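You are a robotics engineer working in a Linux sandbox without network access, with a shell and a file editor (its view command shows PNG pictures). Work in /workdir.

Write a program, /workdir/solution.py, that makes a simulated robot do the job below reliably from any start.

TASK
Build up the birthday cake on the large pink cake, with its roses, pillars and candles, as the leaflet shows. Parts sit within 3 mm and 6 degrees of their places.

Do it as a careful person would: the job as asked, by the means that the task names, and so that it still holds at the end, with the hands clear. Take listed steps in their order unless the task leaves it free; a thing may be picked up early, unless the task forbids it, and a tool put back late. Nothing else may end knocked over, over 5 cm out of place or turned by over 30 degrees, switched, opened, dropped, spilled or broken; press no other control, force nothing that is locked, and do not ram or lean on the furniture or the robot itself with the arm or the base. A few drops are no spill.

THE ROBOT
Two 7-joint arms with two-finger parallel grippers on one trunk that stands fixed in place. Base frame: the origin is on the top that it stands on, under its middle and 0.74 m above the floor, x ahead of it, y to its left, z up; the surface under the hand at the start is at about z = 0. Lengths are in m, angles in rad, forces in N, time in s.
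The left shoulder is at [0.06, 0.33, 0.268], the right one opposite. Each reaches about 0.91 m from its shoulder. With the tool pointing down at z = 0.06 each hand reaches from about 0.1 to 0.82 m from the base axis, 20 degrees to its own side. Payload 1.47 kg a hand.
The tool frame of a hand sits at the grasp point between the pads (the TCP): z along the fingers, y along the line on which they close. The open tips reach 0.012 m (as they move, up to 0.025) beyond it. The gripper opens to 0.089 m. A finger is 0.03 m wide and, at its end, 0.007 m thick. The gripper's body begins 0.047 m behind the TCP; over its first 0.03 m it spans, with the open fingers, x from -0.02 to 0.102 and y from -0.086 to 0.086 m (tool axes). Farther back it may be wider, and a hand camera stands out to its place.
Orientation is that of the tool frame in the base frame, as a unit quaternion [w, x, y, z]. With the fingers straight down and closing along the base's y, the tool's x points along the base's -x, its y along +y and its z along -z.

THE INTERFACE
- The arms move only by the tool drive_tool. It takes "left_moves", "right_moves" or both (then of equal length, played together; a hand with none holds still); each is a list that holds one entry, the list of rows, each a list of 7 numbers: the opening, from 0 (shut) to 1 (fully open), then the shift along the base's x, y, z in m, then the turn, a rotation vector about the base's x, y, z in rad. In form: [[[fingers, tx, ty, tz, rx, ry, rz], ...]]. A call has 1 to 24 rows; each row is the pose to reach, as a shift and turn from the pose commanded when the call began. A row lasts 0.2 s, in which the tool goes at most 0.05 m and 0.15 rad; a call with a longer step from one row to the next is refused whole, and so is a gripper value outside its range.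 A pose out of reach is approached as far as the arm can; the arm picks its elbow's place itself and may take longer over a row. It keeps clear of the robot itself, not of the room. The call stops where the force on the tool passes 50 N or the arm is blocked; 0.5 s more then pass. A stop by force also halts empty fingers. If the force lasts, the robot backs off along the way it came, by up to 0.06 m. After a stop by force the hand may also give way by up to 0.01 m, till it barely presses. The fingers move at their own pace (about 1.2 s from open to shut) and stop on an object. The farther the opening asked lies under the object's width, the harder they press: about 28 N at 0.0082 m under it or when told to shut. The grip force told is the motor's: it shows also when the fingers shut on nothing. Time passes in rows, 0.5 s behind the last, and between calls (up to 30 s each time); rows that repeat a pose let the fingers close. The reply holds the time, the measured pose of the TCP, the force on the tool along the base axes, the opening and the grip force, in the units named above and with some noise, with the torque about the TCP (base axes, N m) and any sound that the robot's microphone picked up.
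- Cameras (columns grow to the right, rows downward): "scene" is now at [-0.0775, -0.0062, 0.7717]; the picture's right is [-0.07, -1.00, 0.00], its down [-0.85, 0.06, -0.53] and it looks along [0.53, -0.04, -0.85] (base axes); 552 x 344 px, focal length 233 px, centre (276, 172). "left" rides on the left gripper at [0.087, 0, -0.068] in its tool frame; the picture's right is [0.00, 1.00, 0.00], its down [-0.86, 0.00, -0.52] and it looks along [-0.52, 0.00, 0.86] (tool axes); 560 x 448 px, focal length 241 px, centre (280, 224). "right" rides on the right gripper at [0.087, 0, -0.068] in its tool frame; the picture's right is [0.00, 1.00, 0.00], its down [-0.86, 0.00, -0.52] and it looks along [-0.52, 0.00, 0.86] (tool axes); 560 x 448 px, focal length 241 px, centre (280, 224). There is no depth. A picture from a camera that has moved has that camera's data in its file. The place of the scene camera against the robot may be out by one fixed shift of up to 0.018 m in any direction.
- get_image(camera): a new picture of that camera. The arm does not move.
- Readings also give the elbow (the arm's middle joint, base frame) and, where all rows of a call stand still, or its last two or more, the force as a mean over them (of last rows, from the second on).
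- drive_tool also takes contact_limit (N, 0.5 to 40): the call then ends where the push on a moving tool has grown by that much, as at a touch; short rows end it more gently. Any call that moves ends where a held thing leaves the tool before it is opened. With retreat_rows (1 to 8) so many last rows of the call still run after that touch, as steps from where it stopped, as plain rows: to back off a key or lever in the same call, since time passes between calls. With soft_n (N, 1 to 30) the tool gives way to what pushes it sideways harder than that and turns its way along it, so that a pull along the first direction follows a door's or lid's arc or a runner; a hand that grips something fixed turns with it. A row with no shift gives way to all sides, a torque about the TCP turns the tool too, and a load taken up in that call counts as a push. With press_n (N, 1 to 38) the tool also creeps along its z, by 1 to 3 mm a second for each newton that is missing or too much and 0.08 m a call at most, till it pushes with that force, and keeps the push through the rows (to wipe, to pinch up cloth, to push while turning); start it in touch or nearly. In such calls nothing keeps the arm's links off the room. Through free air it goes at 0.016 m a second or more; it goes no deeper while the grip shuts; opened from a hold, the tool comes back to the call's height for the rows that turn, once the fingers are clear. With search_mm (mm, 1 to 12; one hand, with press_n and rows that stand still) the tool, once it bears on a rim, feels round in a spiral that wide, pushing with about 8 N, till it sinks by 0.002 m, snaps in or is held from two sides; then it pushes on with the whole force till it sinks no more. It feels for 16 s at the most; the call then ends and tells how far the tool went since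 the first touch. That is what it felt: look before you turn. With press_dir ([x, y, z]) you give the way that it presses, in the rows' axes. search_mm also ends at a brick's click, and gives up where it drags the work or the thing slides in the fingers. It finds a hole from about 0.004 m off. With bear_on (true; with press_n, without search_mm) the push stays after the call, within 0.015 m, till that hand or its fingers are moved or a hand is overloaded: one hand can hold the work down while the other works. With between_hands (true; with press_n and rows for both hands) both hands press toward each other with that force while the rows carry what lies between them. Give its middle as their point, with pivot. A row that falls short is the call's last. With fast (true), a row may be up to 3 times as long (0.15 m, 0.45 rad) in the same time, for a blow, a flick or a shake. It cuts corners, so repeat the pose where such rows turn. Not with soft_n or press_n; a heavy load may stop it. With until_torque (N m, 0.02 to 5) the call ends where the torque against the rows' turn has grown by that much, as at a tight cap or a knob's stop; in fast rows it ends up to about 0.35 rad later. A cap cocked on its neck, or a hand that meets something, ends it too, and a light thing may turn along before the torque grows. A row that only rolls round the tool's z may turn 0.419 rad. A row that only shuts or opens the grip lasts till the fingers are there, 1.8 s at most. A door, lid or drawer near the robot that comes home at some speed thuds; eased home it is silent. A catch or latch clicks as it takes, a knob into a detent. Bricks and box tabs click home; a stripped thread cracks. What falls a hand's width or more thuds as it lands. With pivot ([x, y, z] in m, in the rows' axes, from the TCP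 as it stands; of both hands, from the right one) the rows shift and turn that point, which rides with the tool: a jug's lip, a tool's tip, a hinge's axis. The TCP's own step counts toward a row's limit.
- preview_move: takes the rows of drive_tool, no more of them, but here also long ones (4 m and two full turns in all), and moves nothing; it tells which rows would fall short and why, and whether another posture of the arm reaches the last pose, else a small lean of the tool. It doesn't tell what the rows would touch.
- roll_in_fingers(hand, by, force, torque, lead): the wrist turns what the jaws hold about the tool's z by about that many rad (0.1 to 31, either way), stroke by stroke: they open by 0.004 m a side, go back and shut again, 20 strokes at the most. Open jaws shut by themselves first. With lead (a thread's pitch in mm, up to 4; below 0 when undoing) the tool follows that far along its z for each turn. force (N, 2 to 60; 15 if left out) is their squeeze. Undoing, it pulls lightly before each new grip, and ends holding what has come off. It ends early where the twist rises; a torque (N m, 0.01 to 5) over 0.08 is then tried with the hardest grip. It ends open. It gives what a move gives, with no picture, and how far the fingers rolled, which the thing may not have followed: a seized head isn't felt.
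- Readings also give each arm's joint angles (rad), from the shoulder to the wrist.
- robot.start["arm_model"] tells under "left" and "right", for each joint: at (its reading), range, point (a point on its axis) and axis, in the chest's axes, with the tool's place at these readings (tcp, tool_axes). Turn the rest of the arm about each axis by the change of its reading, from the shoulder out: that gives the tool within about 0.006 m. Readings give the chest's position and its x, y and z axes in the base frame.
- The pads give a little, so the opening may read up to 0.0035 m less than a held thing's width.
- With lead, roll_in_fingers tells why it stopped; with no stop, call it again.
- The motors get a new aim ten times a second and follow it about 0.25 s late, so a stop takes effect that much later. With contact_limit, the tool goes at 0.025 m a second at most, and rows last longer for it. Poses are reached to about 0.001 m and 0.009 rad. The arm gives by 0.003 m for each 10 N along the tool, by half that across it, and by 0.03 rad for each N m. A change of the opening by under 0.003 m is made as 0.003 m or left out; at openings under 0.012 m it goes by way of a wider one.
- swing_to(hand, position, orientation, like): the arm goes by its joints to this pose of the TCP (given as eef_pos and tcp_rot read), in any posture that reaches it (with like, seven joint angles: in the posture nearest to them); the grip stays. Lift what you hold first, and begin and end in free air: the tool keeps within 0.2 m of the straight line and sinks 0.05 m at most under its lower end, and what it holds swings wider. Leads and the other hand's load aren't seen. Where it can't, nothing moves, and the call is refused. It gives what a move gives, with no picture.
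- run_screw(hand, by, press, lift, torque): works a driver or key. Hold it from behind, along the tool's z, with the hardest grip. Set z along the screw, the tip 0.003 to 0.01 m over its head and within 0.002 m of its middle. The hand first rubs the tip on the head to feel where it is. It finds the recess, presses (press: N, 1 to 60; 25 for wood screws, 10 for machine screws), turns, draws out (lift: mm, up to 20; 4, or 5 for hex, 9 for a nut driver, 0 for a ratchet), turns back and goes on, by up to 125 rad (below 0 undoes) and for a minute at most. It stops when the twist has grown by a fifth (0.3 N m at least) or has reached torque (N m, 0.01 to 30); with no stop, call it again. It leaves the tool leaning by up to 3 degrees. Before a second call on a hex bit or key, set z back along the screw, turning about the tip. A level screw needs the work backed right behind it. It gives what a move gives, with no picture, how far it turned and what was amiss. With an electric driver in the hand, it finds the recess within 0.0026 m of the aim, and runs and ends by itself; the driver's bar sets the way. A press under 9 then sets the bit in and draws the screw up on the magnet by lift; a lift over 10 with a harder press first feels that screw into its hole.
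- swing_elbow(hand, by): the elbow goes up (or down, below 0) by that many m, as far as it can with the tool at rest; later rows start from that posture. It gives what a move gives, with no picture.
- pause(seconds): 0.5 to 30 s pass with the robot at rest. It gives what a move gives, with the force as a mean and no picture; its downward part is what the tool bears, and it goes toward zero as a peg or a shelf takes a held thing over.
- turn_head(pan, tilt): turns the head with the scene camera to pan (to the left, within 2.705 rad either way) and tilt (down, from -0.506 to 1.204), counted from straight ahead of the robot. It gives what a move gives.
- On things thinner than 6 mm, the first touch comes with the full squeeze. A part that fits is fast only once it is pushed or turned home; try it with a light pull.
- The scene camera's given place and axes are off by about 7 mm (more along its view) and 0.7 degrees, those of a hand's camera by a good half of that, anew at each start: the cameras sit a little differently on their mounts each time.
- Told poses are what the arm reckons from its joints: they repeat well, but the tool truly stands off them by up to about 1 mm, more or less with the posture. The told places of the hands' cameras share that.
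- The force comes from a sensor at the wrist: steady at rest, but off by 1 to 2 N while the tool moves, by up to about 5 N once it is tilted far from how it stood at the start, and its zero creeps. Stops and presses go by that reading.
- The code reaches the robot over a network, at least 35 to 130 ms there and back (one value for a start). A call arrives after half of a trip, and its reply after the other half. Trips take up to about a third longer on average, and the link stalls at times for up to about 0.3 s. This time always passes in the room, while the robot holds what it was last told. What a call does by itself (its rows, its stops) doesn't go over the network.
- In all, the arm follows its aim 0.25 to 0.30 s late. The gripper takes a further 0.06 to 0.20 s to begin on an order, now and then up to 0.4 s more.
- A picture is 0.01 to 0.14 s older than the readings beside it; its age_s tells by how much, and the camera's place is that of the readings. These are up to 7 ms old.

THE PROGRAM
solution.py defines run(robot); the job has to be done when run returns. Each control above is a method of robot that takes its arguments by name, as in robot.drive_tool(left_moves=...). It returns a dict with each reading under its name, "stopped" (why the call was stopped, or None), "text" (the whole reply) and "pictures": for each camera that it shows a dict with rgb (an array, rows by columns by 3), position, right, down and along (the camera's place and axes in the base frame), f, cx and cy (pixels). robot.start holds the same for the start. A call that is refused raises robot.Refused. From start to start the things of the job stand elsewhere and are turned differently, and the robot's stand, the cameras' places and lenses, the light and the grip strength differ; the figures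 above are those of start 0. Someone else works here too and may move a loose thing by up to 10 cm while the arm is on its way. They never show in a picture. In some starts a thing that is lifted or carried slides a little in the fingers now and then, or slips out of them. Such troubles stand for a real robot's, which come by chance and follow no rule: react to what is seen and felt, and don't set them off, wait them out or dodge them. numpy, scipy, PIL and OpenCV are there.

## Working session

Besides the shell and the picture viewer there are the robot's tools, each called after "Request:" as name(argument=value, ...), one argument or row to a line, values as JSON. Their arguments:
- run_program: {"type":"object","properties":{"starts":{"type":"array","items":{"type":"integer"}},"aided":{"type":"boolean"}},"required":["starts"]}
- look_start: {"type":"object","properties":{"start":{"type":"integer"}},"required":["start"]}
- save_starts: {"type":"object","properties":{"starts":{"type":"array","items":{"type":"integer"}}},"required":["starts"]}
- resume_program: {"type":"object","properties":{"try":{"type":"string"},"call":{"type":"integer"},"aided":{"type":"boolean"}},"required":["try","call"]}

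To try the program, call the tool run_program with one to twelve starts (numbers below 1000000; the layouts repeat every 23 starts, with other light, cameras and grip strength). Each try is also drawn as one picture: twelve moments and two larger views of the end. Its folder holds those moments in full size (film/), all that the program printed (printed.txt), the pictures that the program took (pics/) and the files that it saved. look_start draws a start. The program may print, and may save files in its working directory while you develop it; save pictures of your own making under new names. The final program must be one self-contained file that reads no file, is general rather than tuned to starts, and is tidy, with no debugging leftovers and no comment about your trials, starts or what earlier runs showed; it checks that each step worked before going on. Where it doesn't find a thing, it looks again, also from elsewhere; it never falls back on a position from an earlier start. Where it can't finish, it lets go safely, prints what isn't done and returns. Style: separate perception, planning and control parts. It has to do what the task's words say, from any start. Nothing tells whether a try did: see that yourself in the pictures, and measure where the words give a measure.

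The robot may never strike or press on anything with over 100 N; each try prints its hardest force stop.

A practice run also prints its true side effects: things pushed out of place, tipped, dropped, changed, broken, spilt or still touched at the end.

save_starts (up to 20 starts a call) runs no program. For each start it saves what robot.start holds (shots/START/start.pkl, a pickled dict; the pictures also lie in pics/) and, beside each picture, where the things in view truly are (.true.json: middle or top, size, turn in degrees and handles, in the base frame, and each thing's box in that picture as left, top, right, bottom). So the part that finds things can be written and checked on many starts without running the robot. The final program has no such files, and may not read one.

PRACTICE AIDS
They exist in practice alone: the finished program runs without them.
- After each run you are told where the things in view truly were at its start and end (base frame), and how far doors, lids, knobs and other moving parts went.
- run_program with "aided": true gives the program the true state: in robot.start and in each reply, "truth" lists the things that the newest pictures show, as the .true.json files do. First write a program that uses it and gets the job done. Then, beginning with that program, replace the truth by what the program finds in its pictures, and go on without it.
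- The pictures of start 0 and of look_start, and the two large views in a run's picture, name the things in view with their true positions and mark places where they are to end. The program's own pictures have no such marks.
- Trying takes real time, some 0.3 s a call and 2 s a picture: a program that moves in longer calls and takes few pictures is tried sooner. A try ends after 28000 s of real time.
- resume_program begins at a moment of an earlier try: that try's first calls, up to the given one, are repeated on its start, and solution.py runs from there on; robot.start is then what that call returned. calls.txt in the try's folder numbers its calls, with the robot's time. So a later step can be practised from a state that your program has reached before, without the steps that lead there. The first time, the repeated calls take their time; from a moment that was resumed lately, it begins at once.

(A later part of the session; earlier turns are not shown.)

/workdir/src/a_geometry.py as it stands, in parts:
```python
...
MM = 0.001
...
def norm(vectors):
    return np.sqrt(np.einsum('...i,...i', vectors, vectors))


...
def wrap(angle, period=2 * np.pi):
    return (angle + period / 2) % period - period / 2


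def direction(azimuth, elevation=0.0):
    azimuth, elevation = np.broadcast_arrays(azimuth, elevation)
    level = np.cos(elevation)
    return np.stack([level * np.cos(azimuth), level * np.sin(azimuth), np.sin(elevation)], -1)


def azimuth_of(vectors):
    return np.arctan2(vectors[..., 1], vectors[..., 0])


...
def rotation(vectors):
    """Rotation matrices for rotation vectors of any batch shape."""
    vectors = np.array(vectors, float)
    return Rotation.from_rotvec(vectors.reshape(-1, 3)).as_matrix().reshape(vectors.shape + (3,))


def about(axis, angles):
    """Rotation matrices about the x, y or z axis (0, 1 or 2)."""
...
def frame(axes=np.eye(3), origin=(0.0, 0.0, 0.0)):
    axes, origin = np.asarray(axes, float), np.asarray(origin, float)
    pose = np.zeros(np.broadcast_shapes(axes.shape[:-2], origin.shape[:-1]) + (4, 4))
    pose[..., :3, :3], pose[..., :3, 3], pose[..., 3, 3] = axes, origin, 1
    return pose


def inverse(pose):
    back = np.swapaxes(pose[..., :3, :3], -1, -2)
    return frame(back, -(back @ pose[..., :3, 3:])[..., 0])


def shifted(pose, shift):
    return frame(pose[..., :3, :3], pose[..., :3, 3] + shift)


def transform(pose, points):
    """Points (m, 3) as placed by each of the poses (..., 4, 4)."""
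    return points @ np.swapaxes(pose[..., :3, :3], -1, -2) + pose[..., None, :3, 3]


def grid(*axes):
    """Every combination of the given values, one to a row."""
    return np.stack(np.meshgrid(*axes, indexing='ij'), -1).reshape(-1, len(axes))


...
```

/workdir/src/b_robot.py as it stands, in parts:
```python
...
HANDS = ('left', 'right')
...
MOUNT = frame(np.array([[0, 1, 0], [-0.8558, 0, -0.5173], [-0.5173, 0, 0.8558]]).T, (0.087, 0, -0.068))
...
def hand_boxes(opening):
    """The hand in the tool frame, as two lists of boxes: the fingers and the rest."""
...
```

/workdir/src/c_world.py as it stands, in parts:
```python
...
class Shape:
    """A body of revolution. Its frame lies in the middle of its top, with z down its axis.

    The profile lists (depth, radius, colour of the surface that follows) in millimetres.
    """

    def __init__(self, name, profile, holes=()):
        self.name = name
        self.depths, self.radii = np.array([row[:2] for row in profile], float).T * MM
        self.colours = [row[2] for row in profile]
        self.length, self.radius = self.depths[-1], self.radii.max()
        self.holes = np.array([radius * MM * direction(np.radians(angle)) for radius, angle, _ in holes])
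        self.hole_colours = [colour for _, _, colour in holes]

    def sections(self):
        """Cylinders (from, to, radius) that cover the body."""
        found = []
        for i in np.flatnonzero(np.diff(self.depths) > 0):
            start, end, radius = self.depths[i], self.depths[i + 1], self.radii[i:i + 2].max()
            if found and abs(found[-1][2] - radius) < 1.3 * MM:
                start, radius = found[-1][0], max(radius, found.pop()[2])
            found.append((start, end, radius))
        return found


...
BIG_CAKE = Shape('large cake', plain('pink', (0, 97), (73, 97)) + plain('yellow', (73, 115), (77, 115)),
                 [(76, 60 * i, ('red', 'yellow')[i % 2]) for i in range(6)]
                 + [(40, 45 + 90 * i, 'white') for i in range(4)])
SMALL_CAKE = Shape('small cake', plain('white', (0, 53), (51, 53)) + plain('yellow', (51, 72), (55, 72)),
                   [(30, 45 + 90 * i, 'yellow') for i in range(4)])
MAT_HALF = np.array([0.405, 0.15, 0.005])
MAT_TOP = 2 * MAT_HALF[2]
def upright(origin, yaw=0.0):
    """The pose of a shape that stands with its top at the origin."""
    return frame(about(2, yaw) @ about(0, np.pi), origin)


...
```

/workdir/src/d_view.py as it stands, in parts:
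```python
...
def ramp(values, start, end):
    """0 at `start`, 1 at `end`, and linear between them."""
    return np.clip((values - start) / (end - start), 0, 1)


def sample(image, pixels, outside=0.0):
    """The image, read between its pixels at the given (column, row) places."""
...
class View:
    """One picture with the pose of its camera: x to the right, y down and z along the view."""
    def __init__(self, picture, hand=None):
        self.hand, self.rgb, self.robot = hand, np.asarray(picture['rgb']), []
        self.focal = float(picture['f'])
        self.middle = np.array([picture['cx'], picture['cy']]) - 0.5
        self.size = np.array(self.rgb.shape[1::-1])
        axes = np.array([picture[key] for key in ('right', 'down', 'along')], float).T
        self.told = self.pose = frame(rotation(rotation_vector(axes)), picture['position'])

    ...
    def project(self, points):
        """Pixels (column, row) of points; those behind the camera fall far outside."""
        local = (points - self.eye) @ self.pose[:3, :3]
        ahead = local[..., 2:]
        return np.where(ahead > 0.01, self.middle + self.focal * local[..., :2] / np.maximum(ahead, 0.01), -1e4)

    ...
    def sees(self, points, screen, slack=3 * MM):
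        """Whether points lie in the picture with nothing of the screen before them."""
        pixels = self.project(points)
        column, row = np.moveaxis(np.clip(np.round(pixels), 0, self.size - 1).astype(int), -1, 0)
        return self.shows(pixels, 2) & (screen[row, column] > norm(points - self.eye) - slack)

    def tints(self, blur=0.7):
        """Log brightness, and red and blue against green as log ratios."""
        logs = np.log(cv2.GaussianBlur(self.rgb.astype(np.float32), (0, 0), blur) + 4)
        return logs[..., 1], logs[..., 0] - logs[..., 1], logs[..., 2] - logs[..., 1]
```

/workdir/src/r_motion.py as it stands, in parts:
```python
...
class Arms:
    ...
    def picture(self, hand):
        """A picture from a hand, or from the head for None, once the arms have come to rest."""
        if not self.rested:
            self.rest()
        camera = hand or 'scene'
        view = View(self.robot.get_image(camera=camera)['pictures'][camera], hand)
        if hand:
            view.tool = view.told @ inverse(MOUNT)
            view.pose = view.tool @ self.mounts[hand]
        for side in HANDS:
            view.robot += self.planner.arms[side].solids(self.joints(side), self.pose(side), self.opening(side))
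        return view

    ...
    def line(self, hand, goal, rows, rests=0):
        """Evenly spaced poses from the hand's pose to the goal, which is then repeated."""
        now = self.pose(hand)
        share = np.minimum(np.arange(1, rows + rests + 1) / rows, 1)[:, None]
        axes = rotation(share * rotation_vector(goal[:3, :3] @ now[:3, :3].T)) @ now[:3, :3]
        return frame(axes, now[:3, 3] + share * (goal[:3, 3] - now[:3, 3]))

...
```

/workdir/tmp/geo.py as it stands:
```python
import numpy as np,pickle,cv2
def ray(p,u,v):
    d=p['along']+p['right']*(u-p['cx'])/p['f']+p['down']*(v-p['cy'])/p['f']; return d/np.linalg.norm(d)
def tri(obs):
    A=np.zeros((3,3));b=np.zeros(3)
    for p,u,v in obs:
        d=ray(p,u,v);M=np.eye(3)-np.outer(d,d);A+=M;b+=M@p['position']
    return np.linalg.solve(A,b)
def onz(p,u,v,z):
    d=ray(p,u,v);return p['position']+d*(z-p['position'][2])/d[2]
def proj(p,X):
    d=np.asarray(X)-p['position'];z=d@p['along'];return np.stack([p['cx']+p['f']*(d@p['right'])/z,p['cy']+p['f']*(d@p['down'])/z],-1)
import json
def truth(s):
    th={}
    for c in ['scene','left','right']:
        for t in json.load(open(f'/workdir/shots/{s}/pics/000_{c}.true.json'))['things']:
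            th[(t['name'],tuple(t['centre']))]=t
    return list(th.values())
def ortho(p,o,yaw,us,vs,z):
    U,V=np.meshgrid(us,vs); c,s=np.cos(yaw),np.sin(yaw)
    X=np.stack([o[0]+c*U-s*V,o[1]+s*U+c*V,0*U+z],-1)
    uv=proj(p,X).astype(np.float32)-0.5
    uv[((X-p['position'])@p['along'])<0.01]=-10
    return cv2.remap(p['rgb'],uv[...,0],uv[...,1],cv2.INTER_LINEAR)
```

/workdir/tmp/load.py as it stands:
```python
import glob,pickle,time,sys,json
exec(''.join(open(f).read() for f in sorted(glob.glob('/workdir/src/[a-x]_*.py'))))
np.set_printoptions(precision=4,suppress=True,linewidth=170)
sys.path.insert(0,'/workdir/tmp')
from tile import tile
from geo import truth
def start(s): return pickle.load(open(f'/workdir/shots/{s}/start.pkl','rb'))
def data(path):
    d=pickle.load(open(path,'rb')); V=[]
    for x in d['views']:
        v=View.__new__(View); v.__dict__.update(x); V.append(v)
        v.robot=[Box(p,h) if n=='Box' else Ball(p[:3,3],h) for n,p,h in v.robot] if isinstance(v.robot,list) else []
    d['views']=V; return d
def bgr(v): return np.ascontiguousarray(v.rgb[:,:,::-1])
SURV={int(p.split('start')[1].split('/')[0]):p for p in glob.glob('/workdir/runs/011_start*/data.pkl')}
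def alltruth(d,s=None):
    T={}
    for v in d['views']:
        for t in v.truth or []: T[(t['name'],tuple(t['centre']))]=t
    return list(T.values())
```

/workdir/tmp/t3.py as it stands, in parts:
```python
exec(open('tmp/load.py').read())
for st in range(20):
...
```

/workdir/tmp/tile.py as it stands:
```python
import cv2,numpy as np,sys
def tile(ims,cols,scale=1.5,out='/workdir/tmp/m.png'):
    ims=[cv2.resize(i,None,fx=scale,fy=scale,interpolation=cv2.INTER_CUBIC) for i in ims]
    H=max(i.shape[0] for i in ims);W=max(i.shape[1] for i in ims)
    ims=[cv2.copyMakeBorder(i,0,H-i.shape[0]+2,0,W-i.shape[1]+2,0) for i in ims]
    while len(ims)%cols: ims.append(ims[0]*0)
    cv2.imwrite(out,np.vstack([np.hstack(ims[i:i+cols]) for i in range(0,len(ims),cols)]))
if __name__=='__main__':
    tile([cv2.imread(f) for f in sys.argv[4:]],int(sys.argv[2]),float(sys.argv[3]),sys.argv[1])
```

```bash
cd /workdir && sed -i 's/MAT_HALF = np.array(\[0.405, 0.15, 0.005\])/MAT_HALF = np.array([0.42, 0.15, 0.005])/' src/c_world.py && python3 - <<'EOF'
p='src/c_world.py'; s=open(p).read()
s=s.replace("""        self.holes = np.array([radius * MM * direction(np.radians(angle)) for radius, angle, _ in holes])
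        self.hole_colours = [colour for _, _, colour in holes]
""","""        self.holes = np.array([circle * MM * direction(np.radians(angle)) for circle, angle, _ in holes])
        self.bores = np.array([bore * MM for _, _, bore in holes])
""").replace("""    The profile lists (depth, radius, colour of the surface that follows) in millimetres.
""","""    The profile lists (depth, radius, colour of the surface that follows), and the holes in
    its top (distance from the axis, angle, radius), in millimetres and degrees.
""").replace("""[(76, 60 * i, ('red', 'yellow')[i % 2]) for i in range(6)]
                 + [(40, 45 + 90 * i, 'white') for i in range(4)])""","""[(76, 60 * i, 3.7) for i in range(6)] + [(40, 45 + 90 * i, 5.6) for i in range(4)])""").replace("(30, 45 + 90 * i, 'yellow')","(30, 45 + 90 * i, 3.7)")
open(p,'w').write(s)
EOF
cat > src/f_cakes.py <<'EOF'
# ======================================================================================
# Perception: the cakes, their holes, and where the cameras sit on the hands
# ======================================================================================

def circle(count):
    return direction(np.linspace(0, 2 * np.pi, count, endpoint=False))


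def pooled(views, images, screens, points):
    """The mean of the images at the points, over the views that see them; unseen points get 0."""
    total, count = 0, 0.3
    for view, image, screen in zip(views, images, screens):
        seen = view.sees(points, screen)
        total, count = total + seen * sample(image, view.project(points)), count + seen
    return total / count


def pinkness(view):
    light, red, blue = view.tints()
    return ramp(red, 0.04, 0.1) * ramp(blue, -0.13, -0.05) * ramp(light, 4.4, 4.8)


def find_pink_disc(views, screens, area):
    """The middle of the large cake's top to within a centimetre, or None; `area` is the mat's pose."""
    step = 5 * MM
    along, across = np.arange(-0.55, 0.55, step), np.arange(-0.3, 0.3, step)
    cells = transform(area, grid(along, across, [BIG_CAKE.length])).reshape(len(along), -1, 3)
    pink = pooled(views, [pinkness(view) for view in views], screens, cells)
    disc = cv2.getStructuringElement(cv2.MORPH_ELLIPSE, (int(2 * BIG_CAKE.radii[0] / step),) * 2)
    score = cv2.filter2D(pink, -1, disc / disc.sum(), borderType=cv2.BORDER_CONSTANT)
    return cells.reshape(-1, 3)[score.argmax()] if score.max() > 0.3 else None


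def dark_spots(view, screen, pose, half):
    """A map, a millimetre to the cell, of small dark spots in the plane of a cake's top."""
    across = np.arange(-half, half + 1) * MM
    cells = transform(pose, grid(across, across, [0])).reshape(len(across), -1, 3)
    green = sample(view.rgb[..., 1].astype(np.float32), view.project(cells))
    spot = cv2.GaussianBlur(green, (0, 0), 1.8)
    around = cv2.morphologyEx(spot, cv2.MORPH_CLOSE, cv2.getStructuringElement(cv2.MORPH_ELLIPSE, (17, 17)))
    seen = cv2.erode(view.sees(cells, screen).astype(np.uint8), np.ones((7, 7)))
    return cv2.GaussianBlur(np.minimum(1 - spot / (around + 1), 0.5) * seen, (0, 0), 1.2)


def match_holes(views, screens, shape, pose, span, turns):
    """The pose within `span` and the turns at which the shape's holes best lie on dark spots, and the fit."""
    reach, radius = int(span / MM), int(norm(shape.holes).max() / MM) + 3
    half, size = reach + radius, 2 * reach + 1
    spots = np.mean([dark_spots(view, screen, pose, half) for view, screen in zip(views, screens)], 0)
    best = (-1.0, pose)
    for turn in turns:
        corners = np.round(shape.holes[:, :2] @ about(2, turn)[:2, :2].T / MM).astype(int) + radius
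        score = np.mean([spots[i:i + size, j:j + size] for i, j in corners], 0)
        if score.max() > best[0]:
            shift = (np.array(np.unravel_index(score.argmax(), score.shape)) - reach) * MM
            best = (score.max(), pose @ frame(about(2, turn), (*shift, 0)))
    return best[1], best[0]


def spot_holes(view, screen, shape, pose, span=2.5 * MM):
    """Where each hole's rim truly shows near its expected place (n, 3), and whether it shows clearly."""
    shifts = grid(*[np.linspace(-span, span, 21)] * 2, [0])
    rim = circle(24)
    green = view.rgb[..., 1].astype(np.float32)
    places, clear = [], []
    for hole, bore in zip(shape.holes, shape.bores):
        width = max(0.6 * MM, 0.7 * norm(view.eye - pose[:3, 3]) / view.focal)
        rings = transform(pose, hole + shifts[:, None] + np.array([bore - width, bore + width])[:, None, None, None] * rim)
        inner, outer = sample(green, view.project(rings))
        score = np.sqrt(np.clip(1 - inner / (outer + 1), 0, 0.6)).mean(1)
        weight = np.maximum(score - 0.85 * score.max(), 0) + 1e-9
        shift = weight @ shifts / weight.sum()
        places.append(transform(pose, (hole + shift)[None])[0])
        seen = view.sees(rings[1, score.argmax()], screen).mean()
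        clear.append(score.max() > 0.38 and seen > 0.85 and np.abs(shift).max() < 0.85 * span)
    return np.array(places), np.array(clear)


def first_hole_is_red(views, screens, pose):
    """Whether the red rings lie round the large cake's even holes, and the yellow ones round the odd."""
    rings = transform(pose, BIG_CAKE.holes[:6, None] + 7.3 * MM * circle(20))
    blue = pooled(views, [view.tints()[2] for view in views], screens, rings).mean(1)
    return blue[::2].sum() > blue[1::2].sum()


def nudge(values):
    """A small motion from a shift and a rotation vector."""
    return frame(rotation(values[3:]), values[:3])


def calibrate(views, screens, top):
    """Finds the large cake's pose and both cameras' mounts together, from the holes seen in the views.

    Returns the pose, the mounts and the share of the sightings that agree with them.
    """
    start, fit = max((match_holes([view], [screen], BIG_CAKE, upright(top), 25 * MM, np.radians(np.arange(0, 180, 1.5)))
                      for view, screen in zip(views, screens)), key=lambda found: found[1])
    sightings = []
    for view, screen in zip(views, screens):
        pose, fit = match_holes([view], [screen], BIG_CAKE, start, 25 * MM, np.radians(np.arange(-3, 3.1, 0.75)))
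        places, clear = spot_holes(view, screen, BIG_CAKE, pose)
        if clear.sum() >= 5:
            sightings.append((view, BIG_CAKE.holes[clear], view.rays(view.project(places[clear])) @ view.pose[:3, :3]))

    def unpack(values):
        mounts = {hand: MOUNT @ nudge(values[6 * i:6 * i + 6]) for i, hand in enumerate(HANDS)}
        return start @ frame(about(2, values[15]), values[12:15]), mounts

    def errors(values):
        pose, mounts = unpack(values)
        found = [values[:12] / np.tile([3 * MM] * 3 + [0.012] * 3, 2), values[14:15] / (0.3 * MM)]
        for view, holes, rays in sightings:
            local = transform(inverse(view.tool @ mounts[view.hand]) @ pose, holes)
            found.append((local - rays * norm(local)[:, None]).ravel() / (0.7 * MM))
        return np.concatenate(found)

    fitted = optimize.least_squares(errors, np.zeros(16), loss='soft_l1', x_scale=1e-3)
    agreeing = norm(fitted.fun[13:].reshape(-1, 3)) < 2.5
    counts = [sum(view.hand == hand for view, _, _ in sightings) for hand in HANDS]
    return *unpack(fitted.x), agreeing.mean() if min(counts) >= 3 else 0.0


EOF
cat > tmp/t4.py <<'EOF'
exec(open('tmp/load.py').read().replace("[a-x]_","[a-x]_"))
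lsq=optimize.least_squares
def spy(*a,**k):
    global last; last=lsq(*a,**k); return last
optimize.least_squares=spy
for s in sorted(SURV):
    d=data(SURV[s]); V=[v for v in d['views'] if v.hand]; t0=time.time()
    S=[v.screen(v.robot) for v in V]; t1=time.time()
    top=find_pink_disc(V,S,d['mat']); T=[t for t in truth(s) if 'large' in t['name']][0]
    out=[]
    for mode in (0,1):
        if mode:
            for v in V:
                i=0 if v.hand=='left' else 1; n=len(v.robot)//2
                tool=v.robot[i*n+17].pose@inverse(hand_boxes(0.0888)[0][0].pose)
                v.tool=frame(v.tool[:3,:3],tool[:3,3])
        pose,m,ok=calibrate(V,S,top)
        r=last.fun[13:].reshape(-1,3)*0.7
        out+=[((pose[:3,3]-[*T['centre'][:2],0.087])*1000).round(1),len(r),np.sqrt((r**2).sum(1).mean()).round(2),round(ok,2)]
        if not mode:
            for v in V: v.pose=v.tool@m[v.hand]
            yaw=np.degrees(azimuth_of(pose[:3,0]))+(0 if first_hole_is_red(V,S,pose) else 180)
            x=last.x*1000
    print(s,((top-T['centre'])[:2]*1000).round(),'yaw',wrap(yaw-T['yaw'],360).round(1),*out,x[:12].round(1),round(t1-t0,1),round(time.time()-t1,1))
EOF
python3 tmp/t4.py
```

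```text
0 [1. 2.] yaw -0.5 [ 0.6 -0.3  0.1] 126 0.83 0.99 [ 0.4 -0.8 -0. ] 127 0.69 1.0 [ 2.5 -1.8 -3.6 -7.2  2.  -6.1  1.8  2.6  0.8  0.5  2.1 -0.6] 0.3 1.2
1 [ 1. -0.] yaw -0.1 [1.8 0.2 1. ] 134 0.96 0.97 [1.2 0.4 0.2] 135 0.73 1.0 [ 1.4  0.9 -3.   5.4  0.3  2.5  0.5 -0.8 -7.1  5.9 15.5 -0.3] 0.3 1.2
2 [-3.  5.] yaw -0.1 [-0.6  0.5 -0.1] 140 0.73 1.0 [-0.1  0.1  0. ] 143 0.72 1.0 [ 1.5 -3.1 -4.8  1.3  4.6 -0.2  2.3 -1.2  1.2 -0.5 11.6  1.8] 0.3 1.2
3 [-2.  0.] yaw 0.0 [-0.2  0.7 -0. ] 132 0.7 1.0 [0.3 0.4 0.1] 132 0.64 1.0 [ 1.8 -0.6  6.3 -7.  -5.6  3.8 -0.4  5.6  1.7  5.   2.   0.3] 0.3 1.2
4 [-0. -2.] yaw 0.3 [ 0.  -0.4 -0.6] 136 0.83 1.0 [-0.2  0.  -0.2] 140 0.69 1.0 [-0.2 -0.3 -3.5 -3.4 -3.3  0.8 -3.4  1.1 -0.8  1.8  1.1 -5.8] 0.3 1.3
6 [-4. -2.] yaw -0.3 [0.4 0.9 0.1] 129 0.85 0.99 [ 0.1  0.4 -0.1] 139 0.68 1.0 [-2.   0.1 -4.   9.   3.2 -4.5  1.9 -0.4 -7.4  1.7 -1.9  1.8] 0.3 1.2
7 [3. 1.] yaw 0.2 [ 0.9  0.7 -0. ] 113 0.97 0.93 [1.1 0.2 0.2] 123 0.77 1.0 [ 1.5 -1.5 -0.8 -8.3  0.3  9.4 -3.   1.9 -8.1  3.7 -1.7 10. ] 0.2 1.2
9 [-2.  0.] yaw 0.1 [ 0.4 -0.   0.7] 124 0.74 1.0 [0.4 0.7 1.7] 124 0.9 0.99 [-0.4 -1.1  6.6  8.2  5.3  1.3 -1.6  2.6  6.7  1.8  1.8  2.6] 0.2 1.2
11 [-1.  2.] yaw 0.4 [0.2 0.3 0. ] 129 0.95 0.97 [ 0.6  0.6 -0.1] 134 0.77 1.0 [-2.7  2.  -4.3 -0.4 -0.5 -0.2 -0.1  2.1  7.7  4.5  3.3 11.9] 0.2 1.1
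13 [-1. -1.] yaw 0.4 [-0.1 -0.2 -1.2] 139 0.75 0.99 [-0.1  0.5 -0.1] 140 0.73 0.99 [-2.3  2.7  1.4 -8.7  4.8 -0.2 -0.2  0.1  5.2  1.2  2.8  8.1] 0.3 1.2
18 [-4. -2.] yaw -0.2 [-1.  -0.7 -0.1] 122 0.6 1.0 [-0.5 -0.2  0.1] 122 0.67 1.0 [-3.8  2.   1.2 -1.4  1.3 -1.1 -6.   1.  -2.6  8.5  4.   7.3] 0.3 1.2
19 [-3. -2.] yaw -0.2 [-0.2 -0.2 -0. ] 134 0.91 0.97 [ 0.5 -0.7 -0.1] 134 0.7 1.0 [ 3.8  1.6  1.4  4.1 -6.2  0.4  5.9  1.1  0.7  6.1 -4.6  4.1] 0.3 1.2
```

```bash
cd /workdir && cat > tmp/t4.py <<'EOF'
exec(open('tmp/load.py').read())
def readtool(v):
    i=0 if v.hand=='left' else 1; n=len(v.robot)//2
    return v.robot[i*n+17].pose@inverse(hand_boxes(0.0888)[0][0].pose)
for s in sorted(SURV)[:8]:
    d=data(SURV[s]); V=[v for v in d['views'] if v.hand]
    S=[v.screen(v.robot) for v in V]
    top=find_pink_disc(V,S,d['mat'])
    pose,m,ok=calibrate(V,S,top); obs=[]
    for v in V:
        v.pose=v.tool@m[v.hand]; sc=v.screen(v.robot)
        pl,cl=spot_holes(v,sc,BIG_CAKE,pose,3*MM)
        if cl.sum()>=6: obs.append((v,cl,(v.project(pl)-v.middle)/v.focal,readtool(v)))
    n=len(obs)
    for mode in ('cam','read','read+lens'):
        def err(x,full=False):
            P=pose@frame(about(2,x[15]),x[12:15]); H=BIG_CAKE.holes*np.r_[[1+x[16]]*6,[1+x[17]]*4][:,None]; out=[];pr=[x[:12]/0.01,x[14:15]/0.0003,x[22:]/0.0005,x[18:22]/(1e-6 if 'lens' not in mode else 0.1)]
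            for k,(v,cl,uv,rt) in enumerate(obs):
                i=HANDS.index(v.hand); T=v.tool if mode=='cam' else frame(v.tool[:3,:3],rt[:3,3])
                L=transform(inverse(shifted(T,x[22+3*k:25+3*k])@m[v.hand]@nudge(x[6*i:6*i+6]))@P,H[cl]); p=L[:,:2]/L[:,2:]
                p=p*(1+x[18+i]+x[20+i]*(p**2).sum(1,keepdims=True))
                out.append((p-uv[cl]).ravel()*241/0.15)
            return np.concatenate(out+pr)
        r=optimize.least_squares(err,np.zeros(22+3*n),loss='soft_l1',x_scale=1e-3); N=sum(o[1].sum() for o in obs)*2
        print(s,mode,n,'px',(r.fun[:N].std()*0.15).round(3),'viewshift',(r.x[22:].reshape(-1,3).std(0)*1000).round(2),'radii',(76*(1+r.x[16])).round(2),(40*(1+r.x[17])).round(2),'f,k',r.x[18:22].round(4),'cost',round(r.cost,1))
EOF
python3 tmp/t4.py
```

```text
0 cam 12 px 0.055 viewshift [0.34 0.32 0.18] radii 74.9 39.94 f,k [ 0.  0.  0. -0.] cost 17.9
0 read 12 px 0.055 viewshift [0.09 0.12 0.18] radii 75.03 40.01 f,k [ 0.  0.  0. -0.] cost 13.9
0 read+lens 12 px 0.054 viewshift [0.09 0.12 0.17] radii 75.03 40.01 f,k [ 0.0016 -0.0005  0.0012 -0.0012] cost 13.6
1 cam 14 px 0.07 viewshift [0.36 0.58 0.29] radii 74.89 39.94 f,k [-0.  0. -0.  0.] cost 35.9
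1 read 14 px 0.069 viewshift [0.19 0.32 0.24] radii 74.97 39.98 f,k [-0.  0. -0. -0.] cost 28.6
1 read+lens 14 px 0.069 viewshift [0.18 0.31 0.24] radii 74.97 39.98 f,k [-0.0017  0.0007 -0.0001 -0.0003] cost 28.4
2 cam 15 px 0.076 viewshift [0.26 0.3  0.16] radii 75.1 40.06 f,k [-0.  0. -0.  0.] cost 33.4
2 read 15 px 0.075 viewshift [0.18 0.15 0.15] radii 75.0 40.0 f,k [ 0.  0. -0.  0.] cost 30.4
2 read+lens 15 px 0.075 viewshift [0.18 0.13 0.14] radii 75.01 40.01 f,k [ 0.0004  0.002  -0.0002  0.0001] cost 29.8
3 cam 13 px 0.062 viewshift [0.14 0.32 0.11] radii 75.11 40.03 f,k [-0. -0. -0. -0.] cost 20.2
3 read 13 px 0.062 viewshift [0.13 0.11 0.09] radii 75.04 40.0 f,k [-0. -0. -0. -0.] cost 18.1
3 read+lens 13 px 0.062 viewshift [0.13 0.1  0.09] radii 75.05 40.0 f,k [-0.001  -0.0016 -0.0002 -0.0011] cost 17.9
4 cam 14 px 0.071 viewshift [0.45 0.22 0.23] radii 74.96 39.99 f,k [0. 0. 0. 0.] cost 31.0
4 read 14 px 0.07 viewshift [0.16 0.06 0.19] radii 75.01 40.02 f,k [ 0.  0. -0.  0.] cost 25.6
4 read+lens 14 px 0.069 viewshift [0.16 0.08 0.13] radii 75.01 40.01 f,k [ 0.0023  0.0021 -0.0001  0.0008] cost 24.5
6 cam 14 px 0.065 viewshift [0.5  0.38 0.2 ] radii 74.97 40.0 f,k [ 0. -0.  0. -0.] cost 31.4
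6 read 14 px 0.065 viewshift [0.16 0.12 0.16] radii 75.0 40.01 f,k [ 0. -0.  0. -0.] cost 24.0
6 read+lens 14 px 0.064 viewshift [0.16 0.12 0.14] radii 75.01 40.02 f,k [ 0.0002 -0.0015  0.0004 -0.0005] cost 23.3
7 cam 13 px 0.06 viewshift [0.66 0.27 0.4 ] radii 74.96 39.98 f,k [ 0.  0. -0. -0.] cost 28.8
7 read 13 px 0.06 viewshift [0.34 0.2  0.23] radii 74.95 39.98 f,k [ 0.  0. -0. -0.] cost 21.6
7 read+lens 13 px 0.059 viewshift [0.34 0.19 0.22] radii 74.97 39.99 f,k [ 0.0011  0.0005 -0.0007 -0.0012] cost 21.3
9 cam 13 px 0.059 viewshift [0.3  0.19 0.2 ] radii 75.02 39.99 f,k [ 0. -0.  0. -0.] cost 20.0
9 read 13 px 0.059 viewshift [0.22 0.49 0.17] radii 74.86 39.91 f,k [ 0.  0.  0. -0.] cost 22.4
9 read+lens 13 px 0.059 viewshift [0.2  0.5  0.16] radii 74.86 39.91 f,k [ 0.0018  0.0001  0.0013 -0.0003] cost 22.1
```

```bash
cd /workdir && sed -i 's/(76, 60 \* i, 3.7)/(75, 60 * i, 3.7)/' src/c_world.py && cat > tmp/t4.py <<'EOF'
exec(open('tmp/load.py').read())
def readtool(v):
    i=0 if v.hand=='left' else 1; n=len(v.robot)//2
    return v.robot[i*n+17].pose@inverse(hand_boxes(0.0888)[0][0].pose)
lsq=optimize.least_squares
def spy(*a,**k):
    global last; last=lsq(*a,**k); return last
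optimize.least_squares=spy
for s in sorted(SURV):
    d=data(SURV[s]); V=[v for v in d['views'] if v.hand]
    S=[v.screen(v.robot) for v in V]
    top=find_pink_disc(V,S,d['mat']); T=[t for t in truth(s) if 'large' in t['name']][0]
    out=[]
    for v in V: v.cam=v.tool
    for mode in (0,1,2):
        for v in V: v.tool=[v.cam,frame(v.cam[:3,:3],readtool(v)[:3,3]),readtool(v)][mode]
        pose,m,ok=calibrate(V,S,top)
        r=last.fun[13:].reshape(-1,3)*0.7
        out+=[((pose[:3,3]-[*T['centre'][:2],0.087])*1000).round(1),np.sqrt((r**2).sum(1).mean()).round(2),'|']
    print(s,*out)
EOF
python3 tmp/t4.py
```

```text
0 [ 0.6 -0.3  0.2] 0.49 | [ 0.4 -0.8  0. ] 0.2 | [ 0.5 -0.5 -0.2] 0.24 |
1 [1.6 0.2 0.7] 0.69 | [1.1 0.4 0. ] 0.39 | [ 0.7  0.1 -0. ] 0.34 |
2 [-0.6  0.4 -0.2] 0.45 | [-0.1  0.  -0.1] 0.3 | [-0.1 -0.1  0.1] 0.39 |
3 [-0.3  0.7 -0.3] 0.38 | [ 0.2  0.4 -0.2] 0.21 | [ 0.2  0.4 -0.4] 0.32 |
4 [ 0.  -0.4 -0.3] 0.54 | [-0.2 -0.  -0.1] 0.25 | [ 0.  -0.1  0.1] 0.36 |
6 [0.3 0.9 0.1] 0.61 | [ 0.1  0.3 -0.4] 0.24 | [ 0.   0.6 -0.1] 0.25 |
7 [ 0.6  0.8 -0.1] 0.77 | [1.  0.2 0. ] 0.43 | [ 0.6 -0.2 -0.1] 0.49 |
9 [0.4 0.  0.3] 0.41 | [0.3 0.9 1. ] 0.6 | [0.1 0.7 1.6] 0.51 |
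11 [ 0.   0.6 -0.1] 0.78 | [ 0.5  0.8 -0.3] 0.47 | [ 0.2  0.3 -0.2] 0.52 |
13 [-0.1 -0.2 -1.8] 0.54 | [-0.1  0.5 -0.3] 0.41 | [-0.4  0.3 -0.1] 0.47 |
18 [-1.2 -0.7 -0.2] 0.29 | [-0.7 -0.2  0. ] 0.3 | [-0.5 -0.1  0. ] 0.42 |
19 [-0.3 -0.3  0. ] 0.67 | [ 0.4 -0.7 -0. ] 0.3 | [ 0.5 -0.5 -0.1] 0.33 |
```

```bash
cd /workdir && python3 - <<'EOF'
p='src/r_motion.py'; s=open(p).read()
s=s.replace("            view.tool = view.told @ inverse(MOUNT)\n","            view.tool = frame(view.pose[:3, :3] @ MOUNT[:3, :3].T, self.pose(hand)[:3, 3])\n")
open(p,'w').write(s)
p='src/d_view.py'; s=open(p).read()
s=s.replace("self.told = self.pose =","self.pose =")
open(p,'w').write(s)
EOF
cat >> tmp/load.py <<'EOF'
def readtool(v):
    i=0 if v.hand=='left' else 1; n=len(v.robot)//2
    return v.robot[i*n+17].pose@inverse(hand_boxes(0.0888)[0][0].pose)
def calibrated(s):
    import os
    d=data(SURV[s]); V=[v for v in d['views'] if v.hand]; f=f'/workdir/tmp/cal{s}.pkl'
    for v in V: v.tool=frame(v.tool[:3,:3],readtool(v)[:3,3])
    if not os.path.exists(f):
        S=[v.screen(v.robot) for v in V]
        pose,m,ok=calibrate(V,S,find_pink_disc(V,S,d['mat']))
        for v in V: v.pose=v.tool@m[v.hand]
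        if not first_hole_is_red(V,S,pose): pose=pose@frame(about(2,np.pi))
        pickle.dump((pose,m),open(f,'wb'))
    d['cake'],d['mounts']=pickle.load(open(f,'rb'))
    for v in V: v.pose=v.tool@d['mounts'][v.hand]
    d['hand']=V; d['scenes']=[View(d['start']['pictures']['scene']),d['views'][-1]]; d['truth']=alltruth(d)
    return d
EOF
cat > tmp/t4.py <<'EOF'
exec(open('tmp/load.py').read())
import warnings; warnings.simplefilter('ignore')
ims=[]
for s in (0,3,6,9,13,19):
    d=calibrated(s); V=d['hand']; S=[v.screen(v.robot) for v in V]
    sm=[x for x in d['truth'] if 'small' in x['name']][0]; R=about(2,np.radians(sm['yaw']))
    M=frame(R,np.array([*sm['centre'][:2],0])+R@[-0.29,-0.06,0])
    us,vs=np.arange(-0.46,0.46,0.001),np.arange(-0.18,0.18,0.001)
    P=transform(M,grid(us,vs,[0.03])).reshape(len(us),-1,3).swapaxes(0,1)
    A=np.array([np.where(v.sees(P,sc)[...,None],sample(bgr(v),v.project(P)),np.nan) for v,sc in zip(V,S)],np.float32)
    im=np.nan_to_num(np.nanmedian(A,0)).astype(np.uint8)
    for u in range(60,920,100): cv2.line(im,(u,0),(u,8),(0,0,255))
    ims.append(im)
tile(ims,2,1)
EOF
python3 tmp/t4.py
```

```text
(no output)
```

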